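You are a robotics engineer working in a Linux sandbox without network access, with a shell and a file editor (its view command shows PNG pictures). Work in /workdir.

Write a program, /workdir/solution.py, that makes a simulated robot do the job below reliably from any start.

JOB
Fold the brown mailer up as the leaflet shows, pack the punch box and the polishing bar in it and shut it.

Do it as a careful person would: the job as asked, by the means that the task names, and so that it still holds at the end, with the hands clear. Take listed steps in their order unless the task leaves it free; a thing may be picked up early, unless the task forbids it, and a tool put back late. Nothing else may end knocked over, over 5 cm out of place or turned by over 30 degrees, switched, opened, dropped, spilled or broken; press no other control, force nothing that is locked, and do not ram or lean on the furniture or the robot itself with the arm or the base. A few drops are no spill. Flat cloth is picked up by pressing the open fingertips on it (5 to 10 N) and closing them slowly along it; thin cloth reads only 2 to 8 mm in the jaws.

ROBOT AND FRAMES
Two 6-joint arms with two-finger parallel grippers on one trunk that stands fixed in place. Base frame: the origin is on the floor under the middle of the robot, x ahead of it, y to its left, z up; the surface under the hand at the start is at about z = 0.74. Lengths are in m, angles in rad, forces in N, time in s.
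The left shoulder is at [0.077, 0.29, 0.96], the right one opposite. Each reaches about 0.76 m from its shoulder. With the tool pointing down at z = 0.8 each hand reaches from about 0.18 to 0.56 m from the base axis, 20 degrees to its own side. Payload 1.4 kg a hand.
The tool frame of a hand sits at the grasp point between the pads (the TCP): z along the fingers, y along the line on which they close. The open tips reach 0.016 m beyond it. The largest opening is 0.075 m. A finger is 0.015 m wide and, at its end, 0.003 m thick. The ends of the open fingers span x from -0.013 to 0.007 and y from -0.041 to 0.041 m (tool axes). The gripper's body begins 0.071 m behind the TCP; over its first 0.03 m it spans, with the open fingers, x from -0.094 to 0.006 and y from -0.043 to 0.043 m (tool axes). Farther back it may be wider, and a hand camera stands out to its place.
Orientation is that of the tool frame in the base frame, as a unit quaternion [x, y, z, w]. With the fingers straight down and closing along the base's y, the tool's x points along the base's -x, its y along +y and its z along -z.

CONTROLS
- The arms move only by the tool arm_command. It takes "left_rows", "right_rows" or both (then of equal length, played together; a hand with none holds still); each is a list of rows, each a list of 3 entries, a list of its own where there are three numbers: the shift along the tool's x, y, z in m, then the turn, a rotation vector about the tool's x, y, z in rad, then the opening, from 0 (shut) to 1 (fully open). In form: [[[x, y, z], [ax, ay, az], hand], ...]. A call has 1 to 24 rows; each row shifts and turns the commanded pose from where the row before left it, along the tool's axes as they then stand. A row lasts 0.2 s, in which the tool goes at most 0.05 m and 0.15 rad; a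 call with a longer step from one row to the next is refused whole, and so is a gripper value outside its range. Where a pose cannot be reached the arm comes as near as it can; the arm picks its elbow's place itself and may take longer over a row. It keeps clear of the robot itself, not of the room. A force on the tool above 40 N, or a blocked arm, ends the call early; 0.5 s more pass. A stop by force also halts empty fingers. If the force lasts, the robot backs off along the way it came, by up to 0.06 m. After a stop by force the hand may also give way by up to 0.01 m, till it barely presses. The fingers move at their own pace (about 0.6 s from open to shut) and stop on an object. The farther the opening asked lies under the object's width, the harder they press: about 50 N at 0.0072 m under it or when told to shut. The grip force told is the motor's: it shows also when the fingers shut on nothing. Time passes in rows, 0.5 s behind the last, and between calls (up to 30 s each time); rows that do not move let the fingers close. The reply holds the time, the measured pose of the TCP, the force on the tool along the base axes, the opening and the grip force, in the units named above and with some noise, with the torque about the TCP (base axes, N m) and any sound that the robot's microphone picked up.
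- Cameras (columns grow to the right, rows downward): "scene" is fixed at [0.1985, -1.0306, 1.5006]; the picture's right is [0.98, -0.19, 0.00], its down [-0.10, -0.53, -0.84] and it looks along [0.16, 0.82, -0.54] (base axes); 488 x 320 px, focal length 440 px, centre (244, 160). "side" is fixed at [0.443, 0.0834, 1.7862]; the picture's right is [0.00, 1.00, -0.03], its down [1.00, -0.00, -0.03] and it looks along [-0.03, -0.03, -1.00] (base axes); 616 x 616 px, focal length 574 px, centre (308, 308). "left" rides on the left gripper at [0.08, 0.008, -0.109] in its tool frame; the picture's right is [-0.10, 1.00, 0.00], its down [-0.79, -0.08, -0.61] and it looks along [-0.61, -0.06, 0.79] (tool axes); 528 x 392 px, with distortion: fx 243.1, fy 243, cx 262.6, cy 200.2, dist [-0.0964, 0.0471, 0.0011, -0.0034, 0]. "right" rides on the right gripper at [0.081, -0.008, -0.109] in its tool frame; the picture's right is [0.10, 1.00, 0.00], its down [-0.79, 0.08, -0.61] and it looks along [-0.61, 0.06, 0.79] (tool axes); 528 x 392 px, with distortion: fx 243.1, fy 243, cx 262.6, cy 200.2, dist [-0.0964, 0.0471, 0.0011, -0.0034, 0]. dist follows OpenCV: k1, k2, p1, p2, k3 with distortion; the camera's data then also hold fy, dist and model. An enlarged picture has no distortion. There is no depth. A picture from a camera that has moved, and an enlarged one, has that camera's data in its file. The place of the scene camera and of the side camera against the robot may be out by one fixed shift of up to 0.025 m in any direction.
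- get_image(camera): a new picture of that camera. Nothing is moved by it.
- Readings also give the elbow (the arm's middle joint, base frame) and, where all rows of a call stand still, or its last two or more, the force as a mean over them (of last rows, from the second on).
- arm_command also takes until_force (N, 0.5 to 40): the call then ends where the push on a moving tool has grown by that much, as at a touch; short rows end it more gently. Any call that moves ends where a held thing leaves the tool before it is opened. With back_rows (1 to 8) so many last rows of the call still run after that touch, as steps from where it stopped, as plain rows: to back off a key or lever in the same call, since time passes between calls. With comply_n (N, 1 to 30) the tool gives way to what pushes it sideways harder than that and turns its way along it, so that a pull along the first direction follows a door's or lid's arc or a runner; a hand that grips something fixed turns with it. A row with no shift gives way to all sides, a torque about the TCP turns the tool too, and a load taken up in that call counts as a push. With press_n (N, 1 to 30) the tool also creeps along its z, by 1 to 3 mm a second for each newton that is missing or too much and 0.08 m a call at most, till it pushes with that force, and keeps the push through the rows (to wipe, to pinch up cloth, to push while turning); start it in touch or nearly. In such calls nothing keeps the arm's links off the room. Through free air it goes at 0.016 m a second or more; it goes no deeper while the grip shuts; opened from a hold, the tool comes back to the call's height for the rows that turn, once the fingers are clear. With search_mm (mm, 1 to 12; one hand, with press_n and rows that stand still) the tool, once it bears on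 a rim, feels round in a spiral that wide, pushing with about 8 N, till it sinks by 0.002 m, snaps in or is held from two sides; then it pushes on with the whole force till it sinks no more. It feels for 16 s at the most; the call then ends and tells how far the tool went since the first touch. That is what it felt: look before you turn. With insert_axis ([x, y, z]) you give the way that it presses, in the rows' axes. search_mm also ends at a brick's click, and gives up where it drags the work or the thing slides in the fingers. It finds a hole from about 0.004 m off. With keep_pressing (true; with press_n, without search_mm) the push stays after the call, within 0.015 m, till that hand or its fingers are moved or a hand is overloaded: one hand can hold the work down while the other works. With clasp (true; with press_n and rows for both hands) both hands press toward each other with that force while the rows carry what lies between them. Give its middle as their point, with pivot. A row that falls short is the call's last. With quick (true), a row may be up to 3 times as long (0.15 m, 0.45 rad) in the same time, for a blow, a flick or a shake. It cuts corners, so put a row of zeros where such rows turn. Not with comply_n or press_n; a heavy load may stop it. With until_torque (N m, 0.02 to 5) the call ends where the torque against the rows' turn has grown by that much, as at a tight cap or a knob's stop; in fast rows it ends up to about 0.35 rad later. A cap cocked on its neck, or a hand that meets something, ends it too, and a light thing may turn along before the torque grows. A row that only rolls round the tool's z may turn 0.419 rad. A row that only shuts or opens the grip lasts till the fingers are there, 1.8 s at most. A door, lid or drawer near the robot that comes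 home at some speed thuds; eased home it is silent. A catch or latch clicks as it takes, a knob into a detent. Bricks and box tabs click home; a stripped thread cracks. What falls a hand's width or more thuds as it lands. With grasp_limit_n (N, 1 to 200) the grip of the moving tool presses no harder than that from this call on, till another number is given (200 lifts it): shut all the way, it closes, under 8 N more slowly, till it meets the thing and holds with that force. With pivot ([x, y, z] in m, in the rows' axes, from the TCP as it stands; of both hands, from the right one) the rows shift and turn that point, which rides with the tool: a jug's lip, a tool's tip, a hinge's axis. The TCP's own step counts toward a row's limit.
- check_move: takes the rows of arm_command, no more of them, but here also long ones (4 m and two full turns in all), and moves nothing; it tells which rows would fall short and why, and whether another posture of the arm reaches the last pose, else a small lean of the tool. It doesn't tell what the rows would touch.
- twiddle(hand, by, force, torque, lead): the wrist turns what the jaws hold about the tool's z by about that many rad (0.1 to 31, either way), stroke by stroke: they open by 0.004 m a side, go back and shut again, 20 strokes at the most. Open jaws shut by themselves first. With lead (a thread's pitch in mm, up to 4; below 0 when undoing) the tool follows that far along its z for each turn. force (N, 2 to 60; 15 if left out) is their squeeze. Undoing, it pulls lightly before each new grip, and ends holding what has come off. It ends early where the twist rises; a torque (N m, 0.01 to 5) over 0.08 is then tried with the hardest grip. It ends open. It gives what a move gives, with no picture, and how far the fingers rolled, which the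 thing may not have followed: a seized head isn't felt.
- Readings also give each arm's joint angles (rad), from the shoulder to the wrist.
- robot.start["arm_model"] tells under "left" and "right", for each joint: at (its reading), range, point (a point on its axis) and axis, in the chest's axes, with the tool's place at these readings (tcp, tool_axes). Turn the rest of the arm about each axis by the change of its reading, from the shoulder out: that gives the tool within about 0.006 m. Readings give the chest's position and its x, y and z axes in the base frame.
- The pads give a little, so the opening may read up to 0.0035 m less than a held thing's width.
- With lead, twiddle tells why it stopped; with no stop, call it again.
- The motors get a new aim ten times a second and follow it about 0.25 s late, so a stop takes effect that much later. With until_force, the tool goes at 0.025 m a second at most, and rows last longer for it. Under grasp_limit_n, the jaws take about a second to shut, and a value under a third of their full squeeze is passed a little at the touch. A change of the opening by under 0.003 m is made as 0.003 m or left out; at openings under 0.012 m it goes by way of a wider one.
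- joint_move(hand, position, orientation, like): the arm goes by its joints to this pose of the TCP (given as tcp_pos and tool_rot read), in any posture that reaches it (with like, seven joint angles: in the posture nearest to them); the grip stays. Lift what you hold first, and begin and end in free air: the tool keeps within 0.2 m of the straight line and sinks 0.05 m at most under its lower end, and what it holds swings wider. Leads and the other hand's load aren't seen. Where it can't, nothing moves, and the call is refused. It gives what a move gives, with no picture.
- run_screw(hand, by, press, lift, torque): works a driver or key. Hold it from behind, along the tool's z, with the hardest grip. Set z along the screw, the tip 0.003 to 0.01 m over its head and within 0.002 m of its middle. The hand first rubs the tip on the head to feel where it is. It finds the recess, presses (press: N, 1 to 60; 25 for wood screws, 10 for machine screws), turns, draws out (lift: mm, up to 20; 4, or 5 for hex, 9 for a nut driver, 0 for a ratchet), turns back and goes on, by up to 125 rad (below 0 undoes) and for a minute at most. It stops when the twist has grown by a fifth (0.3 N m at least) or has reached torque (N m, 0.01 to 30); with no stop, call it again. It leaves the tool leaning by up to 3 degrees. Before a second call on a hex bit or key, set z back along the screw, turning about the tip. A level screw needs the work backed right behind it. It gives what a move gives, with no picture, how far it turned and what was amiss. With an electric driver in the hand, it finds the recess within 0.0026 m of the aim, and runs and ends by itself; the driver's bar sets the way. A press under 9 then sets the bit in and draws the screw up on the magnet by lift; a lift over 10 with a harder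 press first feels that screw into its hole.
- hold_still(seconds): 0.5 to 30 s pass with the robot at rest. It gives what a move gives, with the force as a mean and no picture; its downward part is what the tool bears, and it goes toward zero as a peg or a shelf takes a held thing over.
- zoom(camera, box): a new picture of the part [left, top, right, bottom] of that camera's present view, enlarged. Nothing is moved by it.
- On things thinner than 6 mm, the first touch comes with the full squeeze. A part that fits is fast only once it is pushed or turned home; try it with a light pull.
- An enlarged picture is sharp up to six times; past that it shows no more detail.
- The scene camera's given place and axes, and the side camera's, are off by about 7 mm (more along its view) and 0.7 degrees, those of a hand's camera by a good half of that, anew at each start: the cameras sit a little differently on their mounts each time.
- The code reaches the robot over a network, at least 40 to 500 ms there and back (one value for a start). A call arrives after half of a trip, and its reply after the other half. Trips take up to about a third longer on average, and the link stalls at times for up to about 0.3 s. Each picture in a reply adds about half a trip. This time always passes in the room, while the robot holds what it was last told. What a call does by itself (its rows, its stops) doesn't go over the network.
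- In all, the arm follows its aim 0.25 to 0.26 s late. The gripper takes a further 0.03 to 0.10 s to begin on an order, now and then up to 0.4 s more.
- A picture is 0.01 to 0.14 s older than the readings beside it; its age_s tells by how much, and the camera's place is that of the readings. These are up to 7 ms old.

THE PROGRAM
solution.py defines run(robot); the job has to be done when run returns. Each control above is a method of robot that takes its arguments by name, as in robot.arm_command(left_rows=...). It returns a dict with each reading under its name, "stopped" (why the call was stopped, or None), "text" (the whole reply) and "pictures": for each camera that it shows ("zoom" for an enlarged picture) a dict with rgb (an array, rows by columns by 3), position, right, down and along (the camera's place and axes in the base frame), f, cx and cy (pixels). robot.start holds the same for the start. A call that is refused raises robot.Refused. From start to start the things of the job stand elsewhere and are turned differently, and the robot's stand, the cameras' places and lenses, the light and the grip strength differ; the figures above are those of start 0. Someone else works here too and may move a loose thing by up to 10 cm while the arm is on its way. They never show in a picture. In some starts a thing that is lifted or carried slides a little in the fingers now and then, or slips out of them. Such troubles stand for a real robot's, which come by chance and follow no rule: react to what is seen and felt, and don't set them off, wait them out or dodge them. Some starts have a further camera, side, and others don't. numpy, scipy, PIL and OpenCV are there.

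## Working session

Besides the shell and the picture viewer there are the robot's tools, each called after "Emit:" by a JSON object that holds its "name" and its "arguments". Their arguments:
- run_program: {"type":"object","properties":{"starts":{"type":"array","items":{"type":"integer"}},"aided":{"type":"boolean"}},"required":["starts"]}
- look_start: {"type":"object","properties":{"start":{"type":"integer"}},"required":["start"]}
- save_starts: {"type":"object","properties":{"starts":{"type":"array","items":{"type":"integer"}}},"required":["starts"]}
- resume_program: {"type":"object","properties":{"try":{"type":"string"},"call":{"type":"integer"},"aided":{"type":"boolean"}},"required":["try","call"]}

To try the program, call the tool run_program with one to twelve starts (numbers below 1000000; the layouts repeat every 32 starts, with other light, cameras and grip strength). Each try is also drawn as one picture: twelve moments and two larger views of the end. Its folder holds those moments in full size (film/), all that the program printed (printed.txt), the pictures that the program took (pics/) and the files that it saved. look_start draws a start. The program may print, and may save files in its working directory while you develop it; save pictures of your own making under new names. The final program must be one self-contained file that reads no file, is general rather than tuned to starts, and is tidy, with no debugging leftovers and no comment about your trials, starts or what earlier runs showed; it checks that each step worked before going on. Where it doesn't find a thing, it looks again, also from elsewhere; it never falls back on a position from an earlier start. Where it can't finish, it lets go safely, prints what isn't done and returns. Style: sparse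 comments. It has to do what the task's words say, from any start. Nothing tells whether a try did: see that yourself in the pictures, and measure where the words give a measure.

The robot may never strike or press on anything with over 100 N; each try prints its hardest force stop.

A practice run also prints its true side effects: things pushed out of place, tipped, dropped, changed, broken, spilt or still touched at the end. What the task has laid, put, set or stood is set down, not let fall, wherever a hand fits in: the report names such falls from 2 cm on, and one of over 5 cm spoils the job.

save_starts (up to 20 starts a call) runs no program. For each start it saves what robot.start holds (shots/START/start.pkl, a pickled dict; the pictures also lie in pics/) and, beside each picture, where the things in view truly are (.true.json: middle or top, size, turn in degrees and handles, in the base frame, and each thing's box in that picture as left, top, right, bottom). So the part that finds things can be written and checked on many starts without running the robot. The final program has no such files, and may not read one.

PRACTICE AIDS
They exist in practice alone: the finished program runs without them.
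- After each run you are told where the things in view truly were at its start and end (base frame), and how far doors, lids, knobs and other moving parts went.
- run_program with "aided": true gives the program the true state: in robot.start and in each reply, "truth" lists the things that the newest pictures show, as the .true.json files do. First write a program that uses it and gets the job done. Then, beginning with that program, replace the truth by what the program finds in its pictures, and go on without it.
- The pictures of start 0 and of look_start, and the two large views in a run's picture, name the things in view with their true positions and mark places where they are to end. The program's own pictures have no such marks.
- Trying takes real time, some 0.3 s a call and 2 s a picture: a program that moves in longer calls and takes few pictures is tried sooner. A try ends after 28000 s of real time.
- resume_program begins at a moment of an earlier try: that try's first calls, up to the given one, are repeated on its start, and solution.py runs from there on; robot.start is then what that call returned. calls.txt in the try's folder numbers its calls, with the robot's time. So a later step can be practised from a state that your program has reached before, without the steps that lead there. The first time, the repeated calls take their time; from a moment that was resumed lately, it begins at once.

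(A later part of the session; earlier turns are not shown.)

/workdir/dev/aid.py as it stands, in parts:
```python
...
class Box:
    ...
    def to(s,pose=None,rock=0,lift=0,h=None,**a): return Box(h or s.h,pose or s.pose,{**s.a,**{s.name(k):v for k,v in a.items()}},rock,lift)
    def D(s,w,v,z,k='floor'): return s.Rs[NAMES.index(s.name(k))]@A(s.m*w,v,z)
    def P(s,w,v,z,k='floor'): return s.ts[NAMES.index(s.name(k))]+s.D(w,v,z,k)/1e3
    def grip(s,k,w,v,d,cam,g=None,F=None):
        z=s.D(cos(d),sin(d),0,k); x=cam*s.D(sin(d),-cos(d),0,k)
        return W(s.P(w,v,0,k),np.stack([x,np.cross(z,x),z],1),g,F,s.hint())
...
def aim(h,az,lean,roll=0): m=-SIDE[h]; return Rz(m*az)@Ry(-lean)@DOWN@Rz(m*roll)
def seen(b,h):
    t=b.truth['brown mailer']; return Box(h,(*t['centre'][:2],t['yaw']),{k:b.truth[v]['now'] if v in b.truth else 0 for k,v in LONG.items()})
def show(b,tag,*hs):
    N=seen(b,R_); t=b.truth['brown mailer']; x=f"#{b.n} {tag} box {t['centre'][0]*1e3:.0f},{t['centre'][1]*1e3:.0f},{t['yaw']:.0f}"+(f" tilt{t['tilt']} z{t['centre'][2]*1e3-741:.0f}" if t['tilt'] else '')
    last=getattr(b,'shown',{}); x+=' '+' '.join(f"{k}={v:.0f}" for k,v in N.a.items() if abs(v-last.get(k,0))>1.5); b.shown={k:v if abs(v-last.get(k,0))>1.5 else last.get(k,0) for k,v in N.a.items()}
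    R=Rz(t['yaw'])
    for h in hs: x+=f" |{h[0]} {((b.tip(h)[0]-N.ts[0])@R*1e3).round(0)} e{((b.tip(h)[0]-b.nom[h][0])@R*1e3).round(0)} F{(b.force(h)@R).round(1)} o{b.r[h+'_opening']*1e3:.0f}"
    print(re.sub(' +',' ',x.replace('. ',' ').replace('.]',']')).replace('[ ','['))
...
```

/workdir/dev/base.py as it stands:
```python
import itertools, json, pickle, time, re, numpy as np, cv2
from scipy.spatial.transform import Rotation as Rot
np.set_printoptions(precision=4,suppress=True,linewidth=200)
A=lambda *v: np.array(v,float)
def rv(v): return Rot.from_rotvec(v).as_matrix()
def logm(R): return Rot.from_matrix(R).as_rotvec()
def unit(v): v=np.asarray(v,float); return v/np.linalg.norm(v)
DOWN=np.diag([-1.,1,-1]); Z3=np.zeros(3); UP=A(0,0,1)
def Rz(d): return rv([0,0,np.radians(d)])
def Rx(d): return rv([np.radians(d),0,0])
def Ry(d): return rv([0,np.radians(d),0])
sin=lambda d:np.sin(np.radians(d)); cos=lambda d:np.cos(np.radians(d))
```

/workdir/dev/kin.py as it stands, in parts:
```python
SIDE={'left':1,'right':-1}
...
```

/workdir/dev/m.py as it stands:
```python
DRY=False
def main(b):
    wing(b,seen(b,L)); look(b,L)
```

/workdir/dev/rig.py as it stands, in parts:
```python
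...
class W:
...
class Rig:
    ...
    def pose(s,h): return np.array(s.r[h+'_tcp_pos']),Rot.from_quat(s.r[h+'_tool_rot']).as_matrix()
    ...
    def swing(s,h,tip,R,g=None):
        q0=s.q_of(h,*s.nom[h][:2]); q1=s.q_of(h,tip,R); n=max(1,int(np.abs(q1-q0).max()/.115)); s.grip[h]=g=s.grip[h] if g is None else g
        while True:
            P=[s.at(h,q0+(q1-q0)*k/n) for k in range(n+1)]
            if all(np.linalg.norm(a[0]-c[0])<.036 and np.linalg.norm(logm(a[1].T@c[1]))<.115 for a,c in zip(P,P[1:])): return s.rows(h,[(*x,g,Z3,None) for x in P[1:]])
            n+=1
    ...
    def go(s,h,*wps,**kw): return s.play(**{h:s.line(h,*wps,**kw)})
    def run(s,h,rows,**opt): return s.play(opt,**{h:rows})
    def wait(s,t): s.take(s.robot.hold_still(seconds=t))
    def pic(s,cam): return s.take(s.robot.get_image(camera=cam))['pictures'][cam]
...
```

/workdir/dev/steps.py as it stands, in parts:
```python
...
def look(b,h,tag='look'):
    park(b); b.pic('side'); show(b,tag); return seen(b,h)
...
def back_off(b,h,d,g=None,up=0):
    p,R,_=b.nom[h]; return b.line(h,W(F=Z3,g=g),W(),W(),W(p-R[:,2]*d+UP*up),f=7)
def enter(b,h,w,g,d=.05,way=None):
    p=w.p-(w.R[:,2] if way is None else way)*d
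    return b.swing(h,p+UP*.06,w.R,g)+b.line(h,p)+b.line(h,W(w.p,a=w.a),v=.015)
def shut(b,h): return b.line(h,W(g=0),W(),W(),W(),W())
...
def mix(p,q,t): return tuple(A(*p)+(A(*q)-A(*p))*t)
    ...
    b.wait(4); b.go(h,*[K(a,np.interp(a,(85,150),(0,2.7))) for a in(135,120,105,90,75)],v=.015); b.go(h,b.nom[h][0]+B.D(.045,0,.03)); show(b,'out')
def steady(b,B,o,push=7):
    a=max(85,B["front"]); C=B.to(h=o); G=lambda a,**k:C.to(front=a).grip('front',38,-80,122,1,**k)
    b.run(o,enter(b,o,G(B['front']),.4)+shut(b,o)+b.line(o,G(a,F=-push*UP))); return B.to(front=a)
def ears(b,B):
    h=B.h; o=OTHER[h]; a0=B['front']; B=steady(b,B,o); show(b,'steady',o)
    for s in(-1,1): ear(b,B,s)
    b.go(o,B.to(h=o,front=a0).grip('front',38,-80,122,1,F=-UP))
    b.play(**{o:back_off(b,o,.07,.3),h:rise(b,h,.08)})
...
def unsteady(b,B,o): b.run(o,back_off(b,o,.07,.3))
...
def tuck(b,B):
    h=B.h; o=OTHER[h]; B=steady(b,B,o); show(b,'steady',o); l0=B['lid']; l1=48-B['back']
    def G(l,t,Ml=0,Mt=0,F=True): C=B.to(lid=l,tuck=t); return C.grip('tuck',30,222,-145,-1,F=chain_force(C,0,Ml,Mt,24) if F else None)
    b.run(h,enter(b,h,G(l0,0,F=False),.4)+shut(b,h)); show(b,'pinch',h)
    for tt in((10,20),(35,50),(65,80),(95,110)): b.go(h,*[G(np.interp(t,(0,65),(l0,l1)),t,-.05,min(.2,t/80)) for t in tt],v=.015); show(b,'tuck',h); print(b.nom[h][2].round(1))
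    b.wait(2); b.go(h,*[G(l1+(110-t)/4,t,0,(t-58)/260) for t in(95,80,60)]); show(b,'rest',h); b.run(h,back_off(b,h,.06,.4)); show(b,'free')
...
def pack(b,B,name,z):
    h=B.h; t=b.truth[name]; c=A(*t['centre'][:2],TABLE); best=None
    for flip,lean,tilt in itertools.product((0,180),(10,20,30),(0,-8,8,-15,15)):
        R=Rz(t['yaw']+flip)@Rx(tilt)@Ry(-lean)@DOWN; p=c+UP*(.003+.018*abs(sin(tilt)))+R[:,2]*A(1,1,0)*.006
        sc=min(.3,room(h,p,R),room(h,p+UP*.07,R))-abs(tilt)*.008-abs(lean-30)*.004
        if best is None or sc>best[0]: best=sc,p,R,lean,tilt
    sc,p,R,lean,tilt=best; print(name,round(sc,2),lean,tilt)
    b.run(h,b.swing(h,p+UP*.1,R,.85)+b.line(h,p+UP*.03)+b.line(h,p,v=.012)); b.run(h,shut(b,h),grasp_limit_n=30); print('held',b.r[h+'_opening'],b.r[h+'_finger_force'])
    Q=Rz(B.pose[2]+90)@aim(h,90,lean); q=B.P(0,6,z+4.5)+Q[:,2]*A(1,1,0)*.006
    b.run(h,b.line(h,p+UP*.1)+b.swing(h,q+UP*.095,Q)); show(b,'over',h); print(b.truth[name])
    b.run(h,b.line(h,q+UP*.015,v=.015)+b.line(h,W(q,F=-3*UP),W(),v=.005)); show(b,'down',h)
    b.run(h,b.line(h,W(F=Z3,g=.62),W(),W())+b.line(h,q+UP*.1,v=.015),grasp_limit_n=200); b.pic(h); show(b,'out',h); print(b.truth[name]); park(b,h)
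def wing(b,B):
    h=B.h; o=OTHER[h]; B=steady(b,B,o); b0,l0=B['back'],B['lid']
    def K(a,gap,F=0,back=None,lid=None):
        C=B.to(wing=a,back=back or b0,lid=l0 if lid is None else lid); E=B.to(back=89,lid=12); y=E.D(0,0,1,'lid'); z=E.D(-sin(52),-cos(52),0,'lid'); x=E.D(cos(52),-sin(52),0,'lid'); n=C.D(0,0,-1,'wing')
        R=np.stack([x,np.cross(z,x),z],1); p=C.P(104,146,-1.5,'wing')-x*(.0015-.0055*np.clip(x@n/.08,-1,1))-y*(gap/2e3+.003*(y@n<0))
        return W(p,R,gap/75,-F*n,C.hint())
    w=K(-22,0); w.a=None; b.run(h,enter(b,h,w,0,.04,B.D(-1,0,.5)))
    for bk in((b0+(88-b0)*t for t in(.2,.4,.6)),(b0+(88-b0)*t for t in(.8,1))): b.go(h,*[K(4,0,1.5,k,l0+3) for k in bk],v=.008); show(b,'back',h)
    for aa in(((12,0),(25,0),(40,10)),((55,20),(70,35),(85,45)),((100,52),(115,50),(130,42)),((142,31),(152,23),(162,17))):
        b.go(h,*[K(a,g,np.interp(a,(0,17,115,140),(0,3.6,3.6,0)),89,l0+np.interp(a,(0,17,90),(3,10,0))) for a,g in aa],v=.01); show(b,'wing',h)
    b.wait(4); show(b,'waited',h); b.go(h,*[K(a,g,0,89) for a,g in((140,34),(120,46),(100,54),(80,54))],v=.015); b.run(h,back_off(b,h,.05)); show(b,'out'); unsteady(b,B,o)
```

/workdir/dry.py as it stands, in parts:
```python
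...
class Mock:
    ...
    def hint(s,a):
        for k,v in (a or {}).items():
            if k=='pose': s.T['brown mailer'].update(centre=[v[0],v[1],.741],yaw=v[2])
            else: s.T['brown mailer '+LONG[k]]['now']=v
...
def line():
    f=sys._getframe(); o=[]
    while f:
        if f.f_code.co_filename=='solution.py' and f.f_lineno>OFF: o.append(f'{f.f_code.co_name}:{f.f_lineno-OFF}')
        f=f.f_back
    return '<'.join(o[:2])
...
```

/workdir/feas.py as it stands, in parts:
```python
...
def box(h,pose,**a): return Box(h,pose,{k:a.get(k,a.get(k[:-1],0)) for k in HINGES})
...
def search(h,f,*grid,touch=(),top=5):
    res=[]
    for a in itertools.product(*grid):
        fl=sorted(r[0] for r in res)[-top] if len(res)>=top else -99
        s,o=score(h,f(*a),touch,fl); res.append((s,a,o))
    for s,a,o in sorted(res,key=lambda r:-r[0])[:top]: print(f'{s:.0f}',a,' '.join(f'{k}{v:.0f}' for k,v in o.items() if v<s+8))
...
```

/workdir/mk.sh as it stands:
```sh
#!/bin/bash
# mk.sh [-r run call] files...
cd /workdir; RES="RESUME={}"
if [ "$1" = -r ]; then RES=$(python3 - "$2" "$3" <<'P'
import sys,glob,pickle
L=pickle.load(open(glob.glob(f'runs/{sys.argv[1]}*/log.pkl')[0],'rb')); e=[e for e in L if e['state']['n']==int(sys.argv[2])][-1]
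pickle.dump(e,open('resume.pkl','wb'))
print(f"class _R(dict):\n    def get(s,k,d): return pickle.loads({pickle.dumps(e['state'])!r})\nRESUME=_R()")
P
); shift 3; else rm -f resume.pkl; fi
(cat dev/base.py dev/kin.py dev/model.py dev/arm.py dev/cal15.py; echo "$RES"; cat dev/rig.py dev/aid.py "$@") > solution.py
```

```bash
cd /workdir && cat > t.py <<'E'
exec(open('feas.py').read())
h=L
def f(x,yaw,total,lean,az,v):
    B=box(h,(x,0,yaw),front=89,fear=90,bear=90,outer=90,top=90,inner=90,back=68,lid=17); hold=B.to(h=R_).grip('front',38,-80,122,1,0); out=[]
    E=B.to(lid=total-68); r=rv(E.D(0,1,0,'lid')*np.radians(az)); z=r@E.D(-sin(lean),-cos(lean),0,'lid'); x=r@E.D(cos(lean),-sin(lean),0,'lid'); R=np.stack([x,np.cross(z,x),z],1); y=r@E.D(0,0,1,'lid')
    for a,gap in((-15,0),(17,0),(55,20),(85,45),(115,50),(142,31),(162,17)):
        C=B.to(wing=a,lid=17+np.interp(a,(0,17,90),(0,15,0))); n=C.D(0,0,-1,'wing')
        p=C.P(104,v,-1.5,'wing')-x*(.0015-.0055*np.clip(x@n/.08,-1,1))-y*(gap/2e3+.003*(y@n<0)); out.append((C,W(p,R,gap/75),hold))
    return out
search(h,f,(.42,.44),(-90,),(85,95,105),(45,55,65,75),(-15,0,15),(146,),touch=('wing',),top=8)
E
time python3 t.py
```

```text
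4 (0.44, -90, 85, 65, 0, 146) f-lid4 f-tuck4
4 (0.42, -90, 85, 65, 0, 146) f-lid4 f-tuck4
4 (0.44, -90, 85, 75, 0, 146) J7 f-lid4 f-tuck8
4 (0.42, -90, 85, 75, 0, 146) J7 f-lid4 f-tuck8
0 (0.42, -90, 85, 55, 0, 146) f-lid4 f-tuck4 tuck0
0 (0.44, -90, 85, 55, 0, 146) f-lid4 f-tuck4 tuck0
0 (0.42, -90, 85, 45, -15, 146) J1 tuck0 f-lid3 f-tuck0
0 (0.42, -90, 85, 45, 0, 146) f-tuck4 tuck0 f-lid4
real	0m3.510s
user	0m3.211s
sys	0m0.114s
```

```bash
cd /workdir && python3 - <<'E'
s=open('dev/steps.py').read(); s=s[:s.index('def wing(b,B):')]
s+='''def wing(b,B):
    h=B.h; o=OTHER[h]; B=steady(b,B,o); l0=B['lid']; y=B.D(0,0,1,'lid'); z=B.D(-sin(67),-cos(67),0,'lid'); x=B.D(cos(67),-sin(67),0,'lid'); R=np.stack([x,np.cross(z,x),z],1)
    def K(a,gap,F=0,give=0):
        C=B.to(wing=a,lid=l0+give); n=C.D(0,0,-1,'wing')
        p=C.P(104,146,-1.5,'wing')-x*(.0015-.0055*np.clip(x@n/.08,-1,1))-y*(gap/2e3+.003*(y@n<0))
        return W(p,R,gap/75,-F*n,C.hint())
    w=K(-22,0); w.a=None; b.run(h,enter(b,h,w,0,.04,B.D(-1,0,.3)))
    for aa in(((0,0),(10,0),(20,0)),((35,5),(50,15)),((65,30),(85,45)),((100,52),(115,50),(130,42)),((142,31),(152,23),(162,17))):
        b.go(h,*[K(a,g,np.interp(a,(0,17,115,140),(0,3.8,3.8,0)),np.interp(a,(0,17,45,90),(0,16,13,0))) for a,g in aa],v=.01); show(b,'wing',h)
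    b.wait(4); show(b,'waited',h); b.go(h,*[K(a,g) for a,g in((140,34),(120,46),(100,54),(80,54))],v=.015); b.run(h,back_off(b,h,.05)); show(b,'out'); unsteady(b,B,o)
'''
open('dev/steps.py','w').write(s)
E
./mk.sh -r 043 168 dev/steps.py dev/m.py && FIN=1 python3 dry.py 15
```

```text
dry ok 11 calls 417 scall 1 steady:75<wing:136: r fin-front 0
call 2 wing:141<main:147: r fin-front 0
call 3 wing:143<main:147: r fin-front 0, l fin-wingL 0
call 4 wing:143<main:147: r fin-front 0
call 5 wing:143<main:147: r fin-front 0
call 6 wing:143<main:147: r fin-front 0
call 7 wing:143<main:147: r fin-front 0
call 8 wing:144<main:147: r fin-front 0
call 9 wing:144<main:147: r fin-front 0
```

Emit:
{"name": "resume_program", "arguments": {"try": "043_start15", "call": 168, "aided": true}}

```text
start 15: the program ran to its end; ended at 418 s after 13 calls; force stops 0; side effects: none; picture: runs/045_start15/film.png
truly, at the start (base frame, m): brown mailer middle [0.432, 0.01, 0.741], turned -82.0 degrees; punch box middle [0.43, 0.319, 0.748], turned -140.0 degrees; brown mailer inside top [0.436, 0.011, 0.743], turned -82.0 degrees; polishing bar middle [0.533, -0.288, 0.748], turned -51.0 degrees; brown mailer left front ear middle [0.343, 0.093, 0.741], turned to -0.0 degrees (shut 90.0, open 0.0); brown mailer left outer wall middle [0.416, 0.117, 0.741], turned to -0.0 degrees (shut 90.0, open 0.0); brown mailer left wall top middle [0.411, 0.149, 0.741], turned to -0.0 degrees (shut 90.0, open 0.0); brown mailer left inner wall middle [0.407, 0.181, 0.741], turned to -0.0 degrees (shut 90.0, open 0.0); brown mailer front wall middle [0.356, -0.001, 0.741], turned to 0.0 degrees (shut 90.0, open 0.0); brown mailer left back ear middle [0.493, 0.116,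 0.741], turned to 0.0 degrees (shut 90.0, open 0.0); brown mailer right front ear middle [0.372, -0.096, 0.741], turned to -0.0 degrees (shut 90.0, open 0.0); brown mailer back wall middle [0.509, 0.021, 0.741], turned to -0.0 degrees (shut 90.0, open 0.0); brown mailer right outer wall middle [0.448, -0.097, 0.741], turned to -0.0 degrees (shut 90.0, open 0.0); brown mailer left lid wing middle [0.57, 0.12, 0.741], turned to 0.0 degrees (shut 90.0, open 0.0); brown mailer right wall top middle [0.453, -0.129, 0.741], turned to -0.0 degrees (shut 90.0, open 0.0); brown mailer right back ear middle [0.521, -0.073, 0.741], turned to 0.0 degrees (shut 90.0, open 0.0)
truly, at the end (base frame, m): brown mailer middle [0.445, 0.004, 0.741], turned -84.0 degrees; punch box middle [0.43, 0.319, 0.748], turned -140.0 degrees; brown mailer inside top [0.449, 0.004, 0.743], turned -84.0 degrees; polishing bar middle [0.533, -0.288, 0.748], turned -51.0 degrees; brown mailer left wall top middle [0.437, 0.079, 0.801], turned to 89.8 degrees (shut 90.0, open 0.0); brown mailer left lid wing middle [0.491, 0.076, 0.844], turned to 92.0 degrees (shut 90.0, open 0.0); brown mailer right wall top middle [0.453, -0.071, 0.801], turned to 87.5 degrees (shut 90.0, open 0.0); brown mailer left outer wall middle [0.437, 0.082, 0.771], turned to 89.5 degrees (shut 90.0, open 0.0); brown mailer left inner wall middle [0.437, 0.075, 0.772], turned to 89.5 degrees (shut 90.0, open 0.0); brown mailer right outer wall middle [0.453, -0.074, 0.771], turned to 89.5 degrees (shut 90.0, open 0.0); brown mailer left back ear middle [0.475, 0.083, 0.775], turned to 89.2 degrees (shut 90.0, open 0.0); brown mailer right lid wing middle [0.528, -0.076, 0.842], turned to 0.2 degrees (shut 90.0, open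 0.0); brown mailer right inner wall middle [0.452, -0.067, 0.772], turned to 91.8 degrees (shut 90.0, open 0.0); brown mailer right back ear middle [0.491, -0.067, 0.775], turned to 89.2 degrees (shut 90.0, open 0.0); brown mailer tuck flap middle [0.528, 0.013, 0.913], turned to 0.6 degrees (shut 90.0, open 0.0); brown mailer front wall middle [0.397, -0.001, 0.771], turned to 89.6 degrees (shut 90.0, open 0.0)
truly, parts that move: brown mailer left front ear turns from 90 (shut) to 0 (open) degrees: -0 at the start, -0 to -0 on the way, -0 at the end; brown mailer left outer wall turns from 90 (shut) to 0 (open) degrees: -0 at the start, -0 to 89.5 on the way, 89.5 at the end; brown mailer left wall top turns from 90 (shut) to 0 (open) degrees: -0 at the start, -0 to 89.8 on the way, 89.8 at the end; brown mailer left inner wall turns from 90 (shut) to 0 (open) degrees: -0 at the start, -0 to 89.5 on the way, 89.5 at the end; brown mailer front wall turns from 90 (shut) to 0 (open) degrees: 0 at the start, 0 to 91.3 on the way, 89.6 at the end; brown mailer left back ear turns from 90 (shut) to 0 (open) degrees: 0 at the start, 0 to 89.2 on the way, 89.2 at the end; brown mailer right front ear turns from 90 (shut) to 0 (open) degrees: -0 at the start, -0 to -0 on the way, -0 at the end; brown mailer back wall turns from 90 (shut) to 0 (open) degrees: -0 at the start, -0 to 68.9 on the way, 68.6 at the end
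#171 wing box 445,4,-84 tilt1 z2 front=91 back=69 lid=27 fearL=89 bearL=89 outerL=90 topL=90 innerL=90 wingL=28 fearR=89 bearR=89 outerR=90 topR=88 innerR=92 |l [-96 48 93] e[3 -8 -4] F[1.1 -1.5 -0.2] o0
#172 wing box 444,4,-84 tilt2 z2 lid=31 wingL=50 |l [-89 44 87] e[4 -6 1] F[2.8 -0.9 -1.1] o15
#173 wing box 445,4,-84 tilt1 z1 lid=17 wingL=100 |l [-64 59 94] e[9 -3 3] F[1.7 0 -0.4] o45
#174 wing box 445,4,-84 lid=11 wingL=135 |l [-45 70 95] e[1 4 4] F[2 1 -1.4] o42
#175 wing box 445,4,-84 wingL=159 |l [-35 68 90] e[-2 -2 -1] F[2.2 1.4 -1.3] o17
#176 waited box 445,4,-84 |l [-35 68 90] e[-1 -2 -0] F[2 1.2 -1.3] o17
#178 out box 445,4,-84 lid=14 wingL=92
#181 look box 445,4,-84
```

```bash
cd /workdir && cat > dev/m.py <<'E'
DRY=False
def main(b):
    wing(b,seen(b,R_)); tuck(b,look(b,L)); unsteady(b,None,R_); pack(b,look(b,L),'punch box',0); pack(b,look(b,R_),'polishing bar',17); look(b,L)
E
./mk.sh -r 045 181 dev/steps.py dev/m.py && python3 dry.py 15
```

```text
FAIL no ik right [ 0.5518 -0.1235  0.8877] ['main:147', 'wing:141', 'enter:31']
```

```bash
cd /workdir && cat > t.py <<'E'
exec(open('feas.py').read())
h=L
def f(x,turn,lean,back,lid):
    B=box(h,(x,0,-90+turn),front=89,fear=90,bear=90,outer=90,top=90,inner=90,back=back,lid=lid); hold=B.to(h=R_).grip('front',38,-80,122,1,0); out=[]
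    E=B.to(lid=88-back); z=E.D(-sin(lean),-cos(lean),0,'lid'); x=E.D(cos(lean),-sin(lean),0,'lid'); R=np.stack([x,np.cross(z,x),z],1); y=E.D(0,0,1,'lid')
    for a,gap in((-22,0),(17,0),(55,20),(85,45),(115,50),(142,31),(162,17)):
        C=B.to(wing=a,lid=lid+np.interp(a,(0,17,90),(0,15,0))); n=C.D(0,0,-1,'wing')
        p=C.P(104,146,-1.5,'wing')-x*(.0015-.0055*np.clip(x@n/.08,-1,1))-y*(gap/2e3+.003*(y@n<0)); out.append((C,W(p,R,gap/75),hold))
        if a<0: out.append((B,W(p-z*.035+UP*.02,R,0),hold))
    return out
for st in((68,17),(60,10),(88,15)):
  for x in(.42,.45):
    print(st,x); search(h,f,(x,),(-10,0,10,20),(60,67,75),st[:1],st[1:],touch=('wing','lid','tuck'),top=4)
E
time python3 t.py
```

```text
(68, 17) 0.42
15 (0.42, 10, 67, 68, 17) J17 tuck15
15 (0.42, 20, 67, 68, 17) J22 tuck15
15 (0.42, 0, 67, 68, 17) J15 tuck15
15 (0.42, 20, 75, 68, 17) J15 table19
(68, 17) 0.45
15 (0.45, 20, 67, 68, 17) J22 tuck15
15 (0.45, 10, 67, 68, 17) J17 tuck15
15 (0.45, 0, 67, 68, 17) J15 tuck15
15 (0.45, 20, 75, 68, 17) J15 table19
(60, 10) 0.42
18 (0.42, 20, 67, 60, 10) J21 tuck18
17 (0.42, 10, 67, 60, 10) J17 tuck18
15 (0.42, 0, 67, 60, 10) J15 tuck18
11 (0.42, 0, 60, 60, 10) tuck11
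(60, 10) 0.45
18 (0.45, 20, 67, 60, 10) J21 tuck18
17 (0.45, 10, 67, 60, 10) J17 tuck18
15 (0.45, 0, 67, 60, 10) J15 tuck18
11 (0.45, 0, 60, 60, 10) J17 tuck11
(88, 15) 0.42
15 (0.42, 10, 67, 88, 15) J17 tuck15
15 (0.42, 20, 67, 88, 15) tuck15
15 (0.42, 0, 67, 88, 15) J15 tuck15
13 (0.42, 20, 75, 88, 15) J16 table13
(88, 15) 0.45
15 (0.45, 10, 67, 88, 15) J17 tuck15
15 (0.45, 20, 67, 88, 15) J23 tuck15
15 (0.45, 0, 67, 88, 15) J15 tuck15
13 (0.45, 20, 75, 88, 15) J16 table13
real	0m2.702s
user	0m2.851s
sys	0m0.036s
```

```bash
cd /workdir && python3 - <<'E'
s=open('dev/steps.py').read()
a=s.index('def steady('); c=s.index('def ears(')
s=s[:a]+'''def steady(b,B,o,push=7,turn=None):
    a=max(85,B["front"]); C=B.to(h=o); G=lambda a,pose=None,**k:C.to(pose,front=a).grip('front',38,-80,122,1,**k)
    goal=B.pose if turn is None else (.44,0,-90-SIDE[o]*turn)
    b.run(o,enter(b,o,G(B['front']),.4)+shut(b,o)+b.line(o,*[G(a,mix(B.pose,goal,t),F=-UP) for t in(.25,.5,.75,1) if turn is not None],G(a,goal,F=-push*UP),v=.015)); return B.to(goal,front=a)
'''+s[c:]
s=s.replace("h=B.h; o=OTHER[h]; B=steady(b,B,o); l0=B['lid']; y=","h=B.h; o=OTHER[h]; B=steady(b,B,o,turn=10); show(b,'steady',o); l0=B['lid']; y=")
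s=s.replace("h=B.h; o=OTHER[h]; B=steady(b,B,o); show(b,'steady',o); l0=B['lid']; l1","h=B.h; o=OTHER[h]; B=steady(b,B,o,turn=0); show(b,'steady',o); l0=B['lid']; l1")
s=s.replace("Q=Rz(B.pose[2]+90)@aim(h,90,lean); q","Q=Rz(B.pose[2]+90)@Ry(-5)@aim(h,90,lean); q")
open('dev/steps.py','w').write(s)
E
./mk.sh -r 045 181 dev/steps.py dev/m.py && python3 dry.py 15
```

```text
FAIL no ik left [0.5271 0.071  0.9995] ['main:148', 'tuck:118', 'enter:31']call 4 wing:144<main:148: l ARM-tuck -3
call 5 wing:144<main:148: l ARM-tuck -3
call 6 wing:144<main:148: l ARM-tuck 5
```

```bash
cd /workdir && python3 - <<'E'
s=open('dev/steps.py').read()
s=s.replace("def enter(b,h,w,g,d=.05,way=None):","def enter(b,h,w,g,d=.05,way=None,up=.06):").replace("b.swing(h,p+UP*.06,w.R,g)+b.line(h,p)","b.swing(h,p+UP*up,w.R,g)+b.line(h,p)")
s=s.replace("enter(b,h,G(l0,0,F=False),.4)","enter(b,h,G(l0,0,F=False),.4,.06,up=0)").replace("steady(b,B,o,turn=0)","steady(b,B,o,turn=6)")
open('dev/steps.py','w').write(s)
E
./mk.sh -r 045 181 dev/steps.py dev/m.py && python3 dry.py 15
```

```text
dry ok 38 calls 519 scall 4 wing:144<main:148: l ARM-tuck -3
call 5 wing:144<main:148: l ARM-tuck -3
call 6 wing:144<main:148: l ARM-tuck 5
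```

Emit:
{"name": "resume_program", "arguments": {"try": "045_start15", "call": 181, "aided": true}}

```text
start 15: the program ran to its end; ended at 521 s after 46 calls; force stops 0; side effects: none; picture: runs/046_start15/film.png
truly, at the start (base frame, m): brown mailer middle [0.432, 0.01, 0.741], turned -82.0 degrees; punch box middle [0.43, 0.319, 0.748], turned -140.0 degrees; brown mailer inside top [0.436, 0.011, 0.743], turned -82.0 degrees; polishing bar middle [0.533, -0.288, 0.748], turned -51.0 degrees; brown mailer left front ear middle [0.343, 0.093, 0.741], turned to -0.0 degrees (shut 90.0, open 0.0); brown mailer left outer wall middle [0.416, 0.117, 0.741], turned to -0.0 degrees (shut 90.0, open 0.0); brown mailer left wall top middle [0.411, 0.149, 0.741], turned to -0.0 degrees (shut 90.0, open 0.0); brown mailer left inner wall middle [0.407, 0.181, 0.741], turned to -0.0 degrees (shut 90.0, open 0.0); brown mailer front wall middle [0.356, -0.001, 0.741], turned to 0.0 degrees (shut 90.0, open 0.0); brown mailer left back ear middle [0.493, 0.116, 0.741], turned to 0.0 degrees (shut 90.0, open 0.0); brown mailer right front ear middle [0.372, -0.096, 0.741], turned to -0.0 degrees (shut 90.0, open 0.0); brown mailer back wall middle [0.509, 0.021, 0.741], turned to -0.0 degrees (shut 90.0, open 0.0); brown mailer right outer wall middle [0.448, -0.097, 0.741], turned to -0.0 degrees (shut 90.0, open 0.0); brown mailer left lid wing middle [0.57, 0.12, 0.741], turned to 0.0 degrees (shut 90.0, open 0.0); brown mailer right wall top middle [0.453, -0.129, 0.741], turned to -0.0 degrees (shut 90.0, open 0.0); brown mailer right back ear middle [0.521, -0.073, 0.741], turned to 0.0 degrees (shut 90.0, open 0.0)
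truly, at the end (base frame, m): brown mailer middle [0.444, -0.001, 0.741], turned -83.0 degrees; punch box middle [0.449, 0.013, 0.751], turned 101.0 degrees; brown mailer inside top [0.448, -0.001, 0.743], turned -83.0 degrees; polishing bar middle [0.441, -0.006, 0.768], turned 94.0 degrees; brown mailer left wall top middle [0.435, 0.074, 0.8], turned to 89.1 degrees (shut 90.0, open 0.0); brown mailer right wall top middle [0.453, -0.076, 0.801], turned to 87.4 degrees (shut 90.0, open 0.0); brown mailer right front ear middle [0.426, -0.079, 0.77], turned to 89.4 degrees (shut 90.0, open 0.0); brown mailer left outer wall middle [0.435, 0.077, 0.771], turned to 89.5 degrees (shut 90.0, open 0.0); brown mailer left lid wing middle [0.514, 0.074, 0.842], turned to 91.9 degrees (shut 90.0, open 0.0); brown mailer left inner wall middle [0.436, 0.07, 0.772], turned to 90.2 degrees (shut 90.0, open 0.0); brown mailer right outer wall middle [0.453, -0.079, 0.771], turned to 89.5 degrees (shut 90.0, open 0.0); brown mailer right inner wall middle [0.453, -0.072, 0.772], turned to 91.9 degrees (shut 90.0, open 0.0); brown mailer left back ear middle [0.479, 0.079, 0.776], turned to 89.2 degrees (shut 90.0, open 0.0); brown mailer right lid wing middle [0.529, -0.058, 0.842], turned to 92.6 degrees (shut 90.0, open 0.0); brown mailer right back ear middle [0.497, -0.071, 0.776], turned to 89.1 degrees (shut 90.0, open 0.0); brown mailer front wall middle [0.397, -0.007, 0.771], turned to 89.4 degrees (shut 90.0, open 0.0)
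truly, parts that move: brown mailer left front ear turns from 90 (shut) to 0 (open) degrees: -0 at the start, -0 to 89.4 on the way, 89.4 at the end; brown mailer left outer wall turns from 90 (shut) to 0 (open) degrees: -0 at the start, -0 to 89.5 on the way, 89.5 at the end; brown mailer left wall top turns from 90 (shut) to 0 (open) degrees: -0 at the start, -0 to 89.8 on the way, 89.1 at the end; brown mailer left inner wall turns from 90 (shut) to 0 (open) degrees: -0 at the start, -0 to 90.2 on the way, 90.2 at the end; brown mailer front wall turns from 90 (shut) to 0 (open) degrees: 0 at the start, 0 to 91.3 on the way, 89.4 at the end; brown mailer left back ear turns from 90 (shut) to 0 (open) degrees: 0 at the start, 0 to 89.2 on the way, 89.2 at the end; brown mailer right front ear turns from 90 (shut) to 0 (open) degrees: -0 at the start, -0 to 89.4 on the way, 89.4 at the end; brown mailer back wall turns from 90 (shut) to 0 (open) degrees: -0 at the start, -0 to 68.9 on the way, 58.6 at the end
9 35] e[1 -1 2] F[0.4 0.4 -7.8] o3
#185 wing box 439,-4,-100 tilt1 z1 lid=27 wingR=31 |r [93 46 95] e[-2 -10 -4] F[-1.3 -1.9 -0.3] o0
#186 wing box 438,-4,-100 tilt2 z2 lid=30 wingR=59 |r [84 41 89] e[-5 -9 2] F[-2.8 -0.8 -0.9] o15
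#187 wing box 439,-4,-100 tilt1 z1 lid=16 wingR=103 |r [61 56 97] e[-8 -5 6] F[-1.9 0.3 -0.5] o45
#188 wing box 439,-4,-100 lid=12 wingR=138 |r [39 68 97] e[-2 3 5] F[-1.5 0.8 -1 ] o42
#189 wing box 439,-4,-100 wingR=160 |r [30 66 92] e[0 -4 1] F[-1.4 0.9 -0.6] o18
#190 waited box 439,-4,-100 |r [30 66 92] e[0 -4 1] F[-1.5 1.1 -0.6] o18
#192 out box 439,-4,-100 lid=14 wingR=90
#195 look box 439,-4,-100 
#197 steady box 438,2,-84 |r [39 -48 34] e[-1 -2 2] F[-0.2 0.2 -7.2] o3
#198 pinch box 438,2,-84 lid=12 |l [-27 86 167] e[1 -0 -2] F[0.4 0.2 -0.6] o2
#199 tuck box 438,2,-84 back=61 lid=16 tuck=13 |l [-29 98 163] e[-2 -1 -3] F[0.6 2.1 -1.1] o2
[ 1.6  0.2 -0.6]
#200 tuck box 438,2,-84 back=59 lid=5 tuck=41 |l [-28 114 154] e[-0 -1 0] F[1.1 2.6 -1.3] o2
[ 1.5  0.2 -0.9]
#201 tuck box 438,2,-84 lid=-5 tuck=74 |l [-30 121 141] e[-2 3 -0] F[1.3 2.7 -1.5] o2
[ 1.4  0.1 -1. ]
#202 tuck box 446,0,-85 lid=3 tuck=97 |l [-31 103 139] e[1 1 7] F[1.8 4.3 -1.9] o2
[ 1.4  0.1 -1. ]
#204 rest box 446,0,-84 tilt1 z1 lid=12 tuck=50 |l [-29 97 157] e[2 1 2] F[-0.7 -0.4 0.1] o2
#205 free box 446,0,-84 tilt1 z1 lid=9
#208 look box 445,0,-84 
punch box 0.3 30 0
held 0.0357 26.1
#211 over box 453,-7,-91 |l [-12 -5 89] e[-7 -3 -10] F[0.1 -0.3 1.5] o36
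{'name': 'punch box', 'centre': [0.447, 0.012, 0.837], 'size': [0.105, 0.036, 0.017], 'yaw': 97.0, 'tilt': 4, 'foot_top_z': [0.825, 0.848]}
#212 down box 448,-2,-90 lid=7 |l [-5 -0 8] e[-5 -4 4] F[2.4 1.8 -8 ] o36
#214 out box 441,-2,-86 |l [1 12 103] e[-0 1 -2] F[-0.5 -0.2 1.4] o47
{'name': 'punch box', 'centre': [0.446, 0.012, 0.751], 'size': [0.105, 0.036, 0.017], 'yaw': 98.0, 'tilt': 0, 'foot_top_z': [0.743, 0.76]}
#217 look box 441,-2,-86 
polishing bar 0.3 30 0
held 0.0357 25.6
#221 over box 445,-1,-83 wingR=93 |r [-2 -1 116] e[0 -3 -1] F[-0.2 0.3 1 ] o36
{'name': 'polishing bar', 'centre': [0.444, -0.004, 0.861], 'size': [0.095, 0.036, 0.017], 'yaw': 94.0, 'tilt': 4, 'foot_top_z': [0.851, 0.871]}
#222 down box 445,-1,-83 |r [1 -6 22] e[3 -8 1] F[-1.5 1.4 -6 ] o36
#224 out box 444,-1,-83 |r [-2 2 121] e[-0 -2 -0] F[0.4 -0.2 1.1] o47
{'name': 'polishing bar', 'centre': [0.441, -0.006, 0.768], 'size': [0.095, 0.036, 0.017], 'yaw': 94.0, 'tilt': 0, 'foot_top_z': [0.76, 0.777]}
#227 look box 444,-1,-83
```

View /workdir/runs/046_start15/film.png

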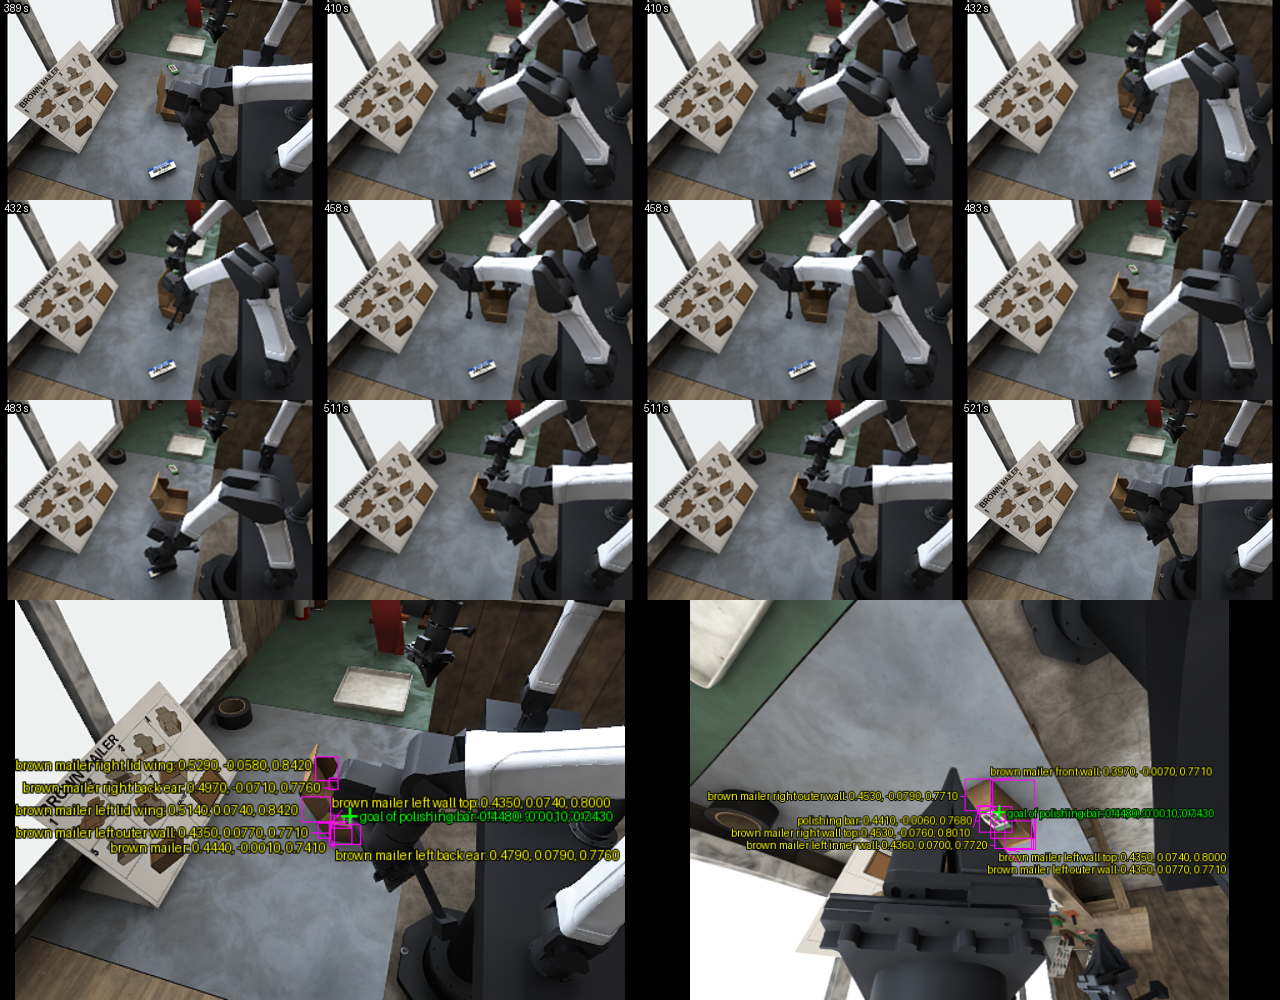

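```bash
cd /workdir && cat > t.py <<'E'
exec(open('feas.py').read())
h=L
def f(x,turn,d,cam,w,r,th0):
    out=[]
    for th,t in((th0,50),(90,55),(115,65),(135,75),(150,80),(158,80)):
        if th<th0: continue
        B=box(h,(x,0,-90+turn),front=89,fear=90,bear=90,outer=90,top=90,inner=90,back=60,lid=th-60,wing=90,tuck=t)
        g=B.grip('tuck',w,198+r,d,cam,0); out.append((B,g,None))
        if th==th0: out.append((B,W(g.p-g.R[:,2]*.03,g.R,.3),None))
    return out
for th0 in(66,100):
    print(th0); search(h,f,(.44,),(-15,0,15,30),(-160,180,165,150,135),(1,-1),(48,),(28,),(th0,),touch=('tuck',),top=6)
E
time python3 t.py
```

```text
66
-39 (0.44, 0, 180, -1, 48, 28, 66) J-36 table-39
-39 (0.44, 15, 180, -1, 48, 28, 66) J-36 table-39
-42 (0.44, 15, 180, 1, 48, 28, 66) J-42 table-41
-42 (0.44, 30, 180, 1, 48, 28, 66) J-42 table-41
-42 (0.44, 0, 180, 1, 48, 28, 66) J-42 table-41
-45 (0.44, 30, 180, -1, 48, 28, 66) J-45 table-39
100
-33 (0.44, 30, 165, 1, 48, 28, 100) J-33
-39 (0.44, 0, 180, -1, 48, 28, 100) J-36 table-39
-39 (0.44, 15, 180, -1, 48, 28, 100) J-36 table-39
-41 (0.44, 0, 180, 1, 48, 28, 100) table-41
-41 (0.44, 15, 180, 1, 48, 28, 100) table-41
-41 (0.44, 30, 180, 1, 48, 28, 100) table-41
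real	0m1.315s
user	0m1.385s
sys	0m0.063s
```

```bash
cd /workdir && cat >> dev/steps.py <<'E'
def jaws_along(B,lean,tilt):
    """Jaws across the lid's creases; the tool leans in from the side and away from the robot."""
    y=B.D(0,cos(tilt),sin(tilt)); n=B.D(0,sin(tilt),-cos(tilt)); w=B.D(1,0,0); z=n*cos(lean)-w*sin(lean); x=n*sin(lean)+w*cos(lean)
    return np.stack([x,np.cross(z,x),z],1),y
def close_lid(b,B,lean=45,w=25):
    h=B.h; th0=B['back']+B['lid']; t0=B['tuck']
    def V(th,t,r,gap,tilt,F,lid=None,out=0):
        C=B.to(lid=th-B['back'],tuck=t); R,y=jaws_along(B,lean,tilt); n=C.D(0,0,-1,'tuck'); p=C.P(w,198+r,-1.5-out,'tuck')+y*.003*np.clip(y@n/.2,0,1)
        if gap is None: m=C.D(0,0,-1,'lid'); gap=(C.P(0,198,-1.5,'lid')-p)@m/(y@m)*1e3
        if lid: p=C.P(w,198-lid,-1.5,'lid')-y*gap/1e3
        return W(p+y*gap/2e3-R[:,0]*.007,R,gap/75,B.D(0,*F),C.hint())
    s=V(th0,t0,25,0,0,(0,0),out=12); b.run(h,b.swing(h,s.p+UP*.06,s.R,0)+b.line(h,s.p))
    b.go(h,V(th0,t0,25,0,0,(0,0)),V(80,t0+3,25,0,0,(-.7,-.6)),V(92,t0+7,25,15,0,(-.9,-1.3)),v=.008); show(b,'push',h)
    b.go(h,V(104,t0+12,26,35,0,(-.8,-2.6)),V(116,68,27,55,0,(-.3,-3)),v=.008); show(b,'push',h)
    b.go(h,V(126,74,28,55,5,(.5,-3.2)),V(134,80,30,None,10,(.5,-3.2)),v=.006); show(b,'vee',h)
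    b.go(h,V(140,88,30,None,14,(.5,-3.2)),V(147,90,30,None,18,(.5,-3.2)),v=.006); show(b,'vee',h)
    b.go(h,V(155,88,28,None,20,(.5,-3.2)),V(164,78,22,None,14,(.5,-3.2)),v=.006); show(b,'in',h)
    b.go(h,V(166,70,0,50,5,(0,-3.5),24),V(166,60,0,62,0,(0,-3.5),24),V(166,55,0,75,0,(0,-3.5),24),W(),v=.006); show(b,'let go',h)
    b.go(h,V(172,55,0,75,5,(0,-3.5),24),V(179,55,0,75,10,(0,-4),24),v=.006); b.wait(5); show(b,'down',h)
E
cat > dev/m.py <<'E'
DRY=False
def main(b):
    close_lid(b,seen(b,L)); b.pic('side'); b.pic('scene'); show(b,'end')
E
./mk.sh -r 046 227 dev/steps.py dev/m.py && FIN=1 python3 dry.py 15
```

```text
FAIL no ik left [0.5612 0.0336 0.9685] ['main:167', 'close_lid:157']
```

```bash
cd /workdir && cat > t.py <<'E'
exec(open('feas.py').read()); exec(open('dev/steps.py').read())
h=L
def f(x,turn,lean,tilt,w):
    B=box(h,(x,0,-90+turn),front=89,fear=90,bear=90,outer=90,top=90,inner=90,back=59,lid=7,wing=90,tuck=50)
    R,y=jaws_along(B,lean,tilt); p=B.P(w,223,-13,'tuck')-R[:,0]*.007
    return [(B,W(p,R,0),None),(B,W(p+UP*.035,R,0),None)]
for x in(.42,.444):
  for turn in(7,20):
    search(h,f,(x,),(turn,),(30,45,55,65),(0,10,20),(25,45),touch=('tuck',),top=4)
E
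time python3 t.py
```

```text
53 (0.42, 7, 45, 20, 25) J53
51 (0.42, 7, 45, 20, 45) J51
42 (0.42, 7, 55, 20, 25) J42
41 (0.42, 7, 30, 20, 45) J41
62 (0.42, 20, 45, 20, 25) J62
61 (0.42, 20, 45, 20, 45) J61
54 (0.42, 20, 45, 10, 45) J54
53 (0.42, 20, 45, 10, 25) J53
51 (0.444, 7, 45, 20, 45) J51
49 (0.444, 7, 45, 20, 25) J49
41 (0.444, 7, 55, 20, 25) J41
40 (0.444, 7, 55, 20, 45) J40
61 (0.444, 20, 45, 20, 25) J61
60 (0.444, 20, 45, 20, 45) J60
52 (0.444, 20, 55, 20, 25) J52
51 (0.444, 20, 45, 10, 45) J51
real	0m0.911s
user	0m1.067s
sys	0m0.040s
```

```bash
cd /workdir && python3 - <<'E'
s=open('dev/steps.py').read()
s=s.replace("s=V(th0,t0,25,0,0,(0,0),out=12); b.run(h,b.swing(h,s.p+UP*.06,s.R,0)+b.line(h,s.p))","s=V(th0,t0,25,0,14,(0,0),out=12); b.run(h,b.swing(h,s.p+B.D(.06,-.03,.04),s.R,0)+b.line(h,s.p+B.D(.02,0,.03),s.p))")
s=s.replace("V(th0,t0,25,0,0,(0,0)),V(80,t0+3,25,0,0,(-.7,-.6)),V(92,t0+7,25,15,0,(-.9,-1.3))","V(th0,t0,25,0,14,(0,0)),V(80,t0+3,25,0,10,(-.7,-.6)),V(92,t0+7,25,15,5,(-.9,-1.3))")
open('dev/steps.py','w').write(s)
E
./mk.sh -r 046 227 dev/steps.py dev/m.py && FIN=1 python3 dry.py 15
```

```text
dry ok 8 calls 543 scall 2 close_lid:158<main:167: l fin-tuck 0
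call 3 close_lid:159<main:167: l fin-tuck 0
```

Emit:
{"name": "resume_program", "arguments": {"try": "046_start15", "call": 227, "aided": true}}

```text
start 15: the program ran to its end; ended at 543 s after 11 calls; force stops 0; side effects: mailer lid is still touched; mailer flap is still touched; picture: runs/047_start15/film.png
truly, at the start (base frame, m): brown mailer middle [0.432, 0.01, 0.741], turned -82.0 degrees; punch box middle [0.43, 0.319, 0.748], turned -140.0 degrees; brown mailer inside top [0.436, 0.011, 0.743], turned -82.0 degrees; polishing bar middle [0.533, -0.288, 0.748], turned -51.0 degrees; brown mailer left front ear middle [0.343, 0.093, 0.741], turned to -0.0 degrees (shut 90.0, open 0.0); brown mailer left outer wall middle [0.416, 0.117, 0.741], turned to -0.0 degrees (shut 90.0, open 0.0); brown mailer left wall top middle [0.411, 0.149, 0.741], turned to -0.0 degrees (shut 90.0, open 0.0); brown mailer left inner wall middle [0.407, 0.181, 0.741], turned to -0.0 degrees (shut 90.0, open 0.0); brown mailer front wall middle [0.356, -0.001, 0.741], turned to 0.0 degrees (shut 90.0, open 0.0); brown mailer left back ear middle [0.493, 0.116, 0.741], turned to 0.0 degrees (shut 90.0, open 0.0); brown mailer right front ear middle [0.372, -0.096, 0.741], turned to -0.0 degrees (shut 90.0, open 0.0); brown mailer back wall middle [0.509, 0.021, 0.741], turned to -0.0 degrees (shut 90.0, open 0.0); brown mailer right outer wall middle [0.448, -0.097, 0.741], turned to -0.0 degrees (shut 90.0, open 0.0); brown mailer left lid wing middle [0.57, 0.12, 0.741], turned to 0.0 degrees (shut 90.0, open 0.0); brown mailer right wall top middle [0.453, -0.129, 0.741], turned to -0.0 degrees (shut 90.0, open 0.0); brown mailer right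 back ear middle [0.521, -0.073, 0.741], turned to 0.0 degrees (shut 90.0, open 0.0)
truly, at the end (base frame, m): brown mailer middle [0.403, -0.013, 0.742], turned -83.0 degrees; punch box middle [0.43, 0.004, 0.752], turned 97.0 degrees; brown mailer inside top [0.407, -0.012, 0.744], turned -83.0 degrees; polishing bar middle [0.438, -0.013, 0.768], turned 97.0 degrees; brown mailer left lid wing middle [0.428, 0.057, 0.828], turned to 91.9 degrees (shut 90.0, open 0.0); brown mailer left wall top middle [0.395, 0.062, 0.801], turned to 89.1 degrees (shut 90.0, open 0.0); brown mailer left back ear middle [0.434, 0.067, 0.775], turned to 89.2 degrees (shut 90.0, open 0.0); brown mailer left inner wall middle [0.395, 0.058, 0.773], turned to 90.2 degrees (shut 90.0, open 0.0); brown mailer lid middle [0.455, -0.007, 0.837], turned to 48.6 degrees (shut 90.0, open 0.0); brown mailer left outer wall middle [0.394, 0.065, 0.772], turned to 89.5 degrees (shut 90.0, open 0.0); brown mailer back wall middle [0.462, -0.006, 0.768], turned to 67.0 degrees (shut 90.0, open 0.0); brown mailer tuck flap middle [0.41, -0.012, 0.876], turned to 70.3 degrees (shut 90.0, open 0.0); brown mailer front wall middle [0.356, -0.019, 0.772], turned to 89.5 degrees (shut 90.0, open 0.0); brown mailer right lid wing middle [0.444, -0.074, 0.828], turned to 92.6 degrees (shut 90.0, open 0.0); brown mailer right wall top middle [0.413, -0.087, 0.801], turned to 87.4 degrees (shut 90.0, open 0.0); brown mailer right back ear middle [0.452, -0.083, 0.775], turned to 89.2 degrees (shut 90.0, open 0.0)
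truly, parts that move: brown mailer left front ear turns from 90 (shut) to 0 (open) degrees: -0 at the start, -0 to -0 on the way, -0 at the end; brown mailer left outer wall turns from 90 (shut) to 0 (open) degrees: -0 at the start, -0 to 89.5 on the way, 89.5 at the end; brown mailer left wall top turns from 90 (shut) to 0 (open) degrees: -0 at the start, -0 to 89.8 on the way, 89.1 at the end; brown mailer left inner wall turns from 90 (shut) to 0 (open) degrees: -0 at the start, -0 to 90.2 on the way, 90.2 at the end; brown mailer front wall turns from 90 (shut) to 0 (open) degrees: 0 at the start, 0 to 91.3 on the way, 89.5 at the end; brown mailer left back ear turns from 90 (shut) to 0 (open) degrees: 0 at the start, 0 to 89.2 on the way, 89.2 at the end; brown mailer right front ear turns from 90 (shut) to 0 (open) degrees: -0 at the start, -0 to -0 on the way, -0 at the end; brown mailer back wall turns from 90 (shut) to 0 (open) degrees: -0 at the start, -0 to 68.9 on the way, 67 at the end
#229 push box 444,-1,-83 front=89 back=66 lid=22 tuck=65 fearL=89 bearL=89 outerL=90 topL=89 innerL=90 wingL=92 fearR=89 bearR=89 outerR=90 topR=87 innerR=92 wingR=93 |l [-21 65 161] e[-1 1 -1] F[0.4 -1.2 -1.7] o15
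#230 push box 444,-1,-83 back=69 lid=34 tuck=100 |l [-23 29 129] e[-3 -9 -9] F[0.1 0.8 -2.6] o55
#231 vee box 436,-3,-83 lid=31 tuck=109 |l [-22 31 118] e[-1 16 10] F[1.4 -0.4 -4.5] o52
#232 vee box 437,-3,-82 tilt6 z5 lid=41 tuck=116 |l [-21 35 110] e[-0 26 23] F[3 -0.1 -7 ] o51
#233 in box 444,-3,-82 tilt32 z25 lid=76 tuck=106 |l [-22 36 89] e[0 36 22] F[-0 -4.4 -3.4] o52
#234 let go box 403,-13,-83 back=66 lid=40 tuck=63 |l [-32 30 69] e[-5 12 -4] F[0 -1.8 -2.4] o75
#236 down box 403,-13,-83 tilt1 z1 lid=49 tuck=70 |l [-32 29 55] e[-5 14 4] F[1.7 -0.9 -5.7] o75
#238 end box 403,-13,-83 tilt1 z1
```

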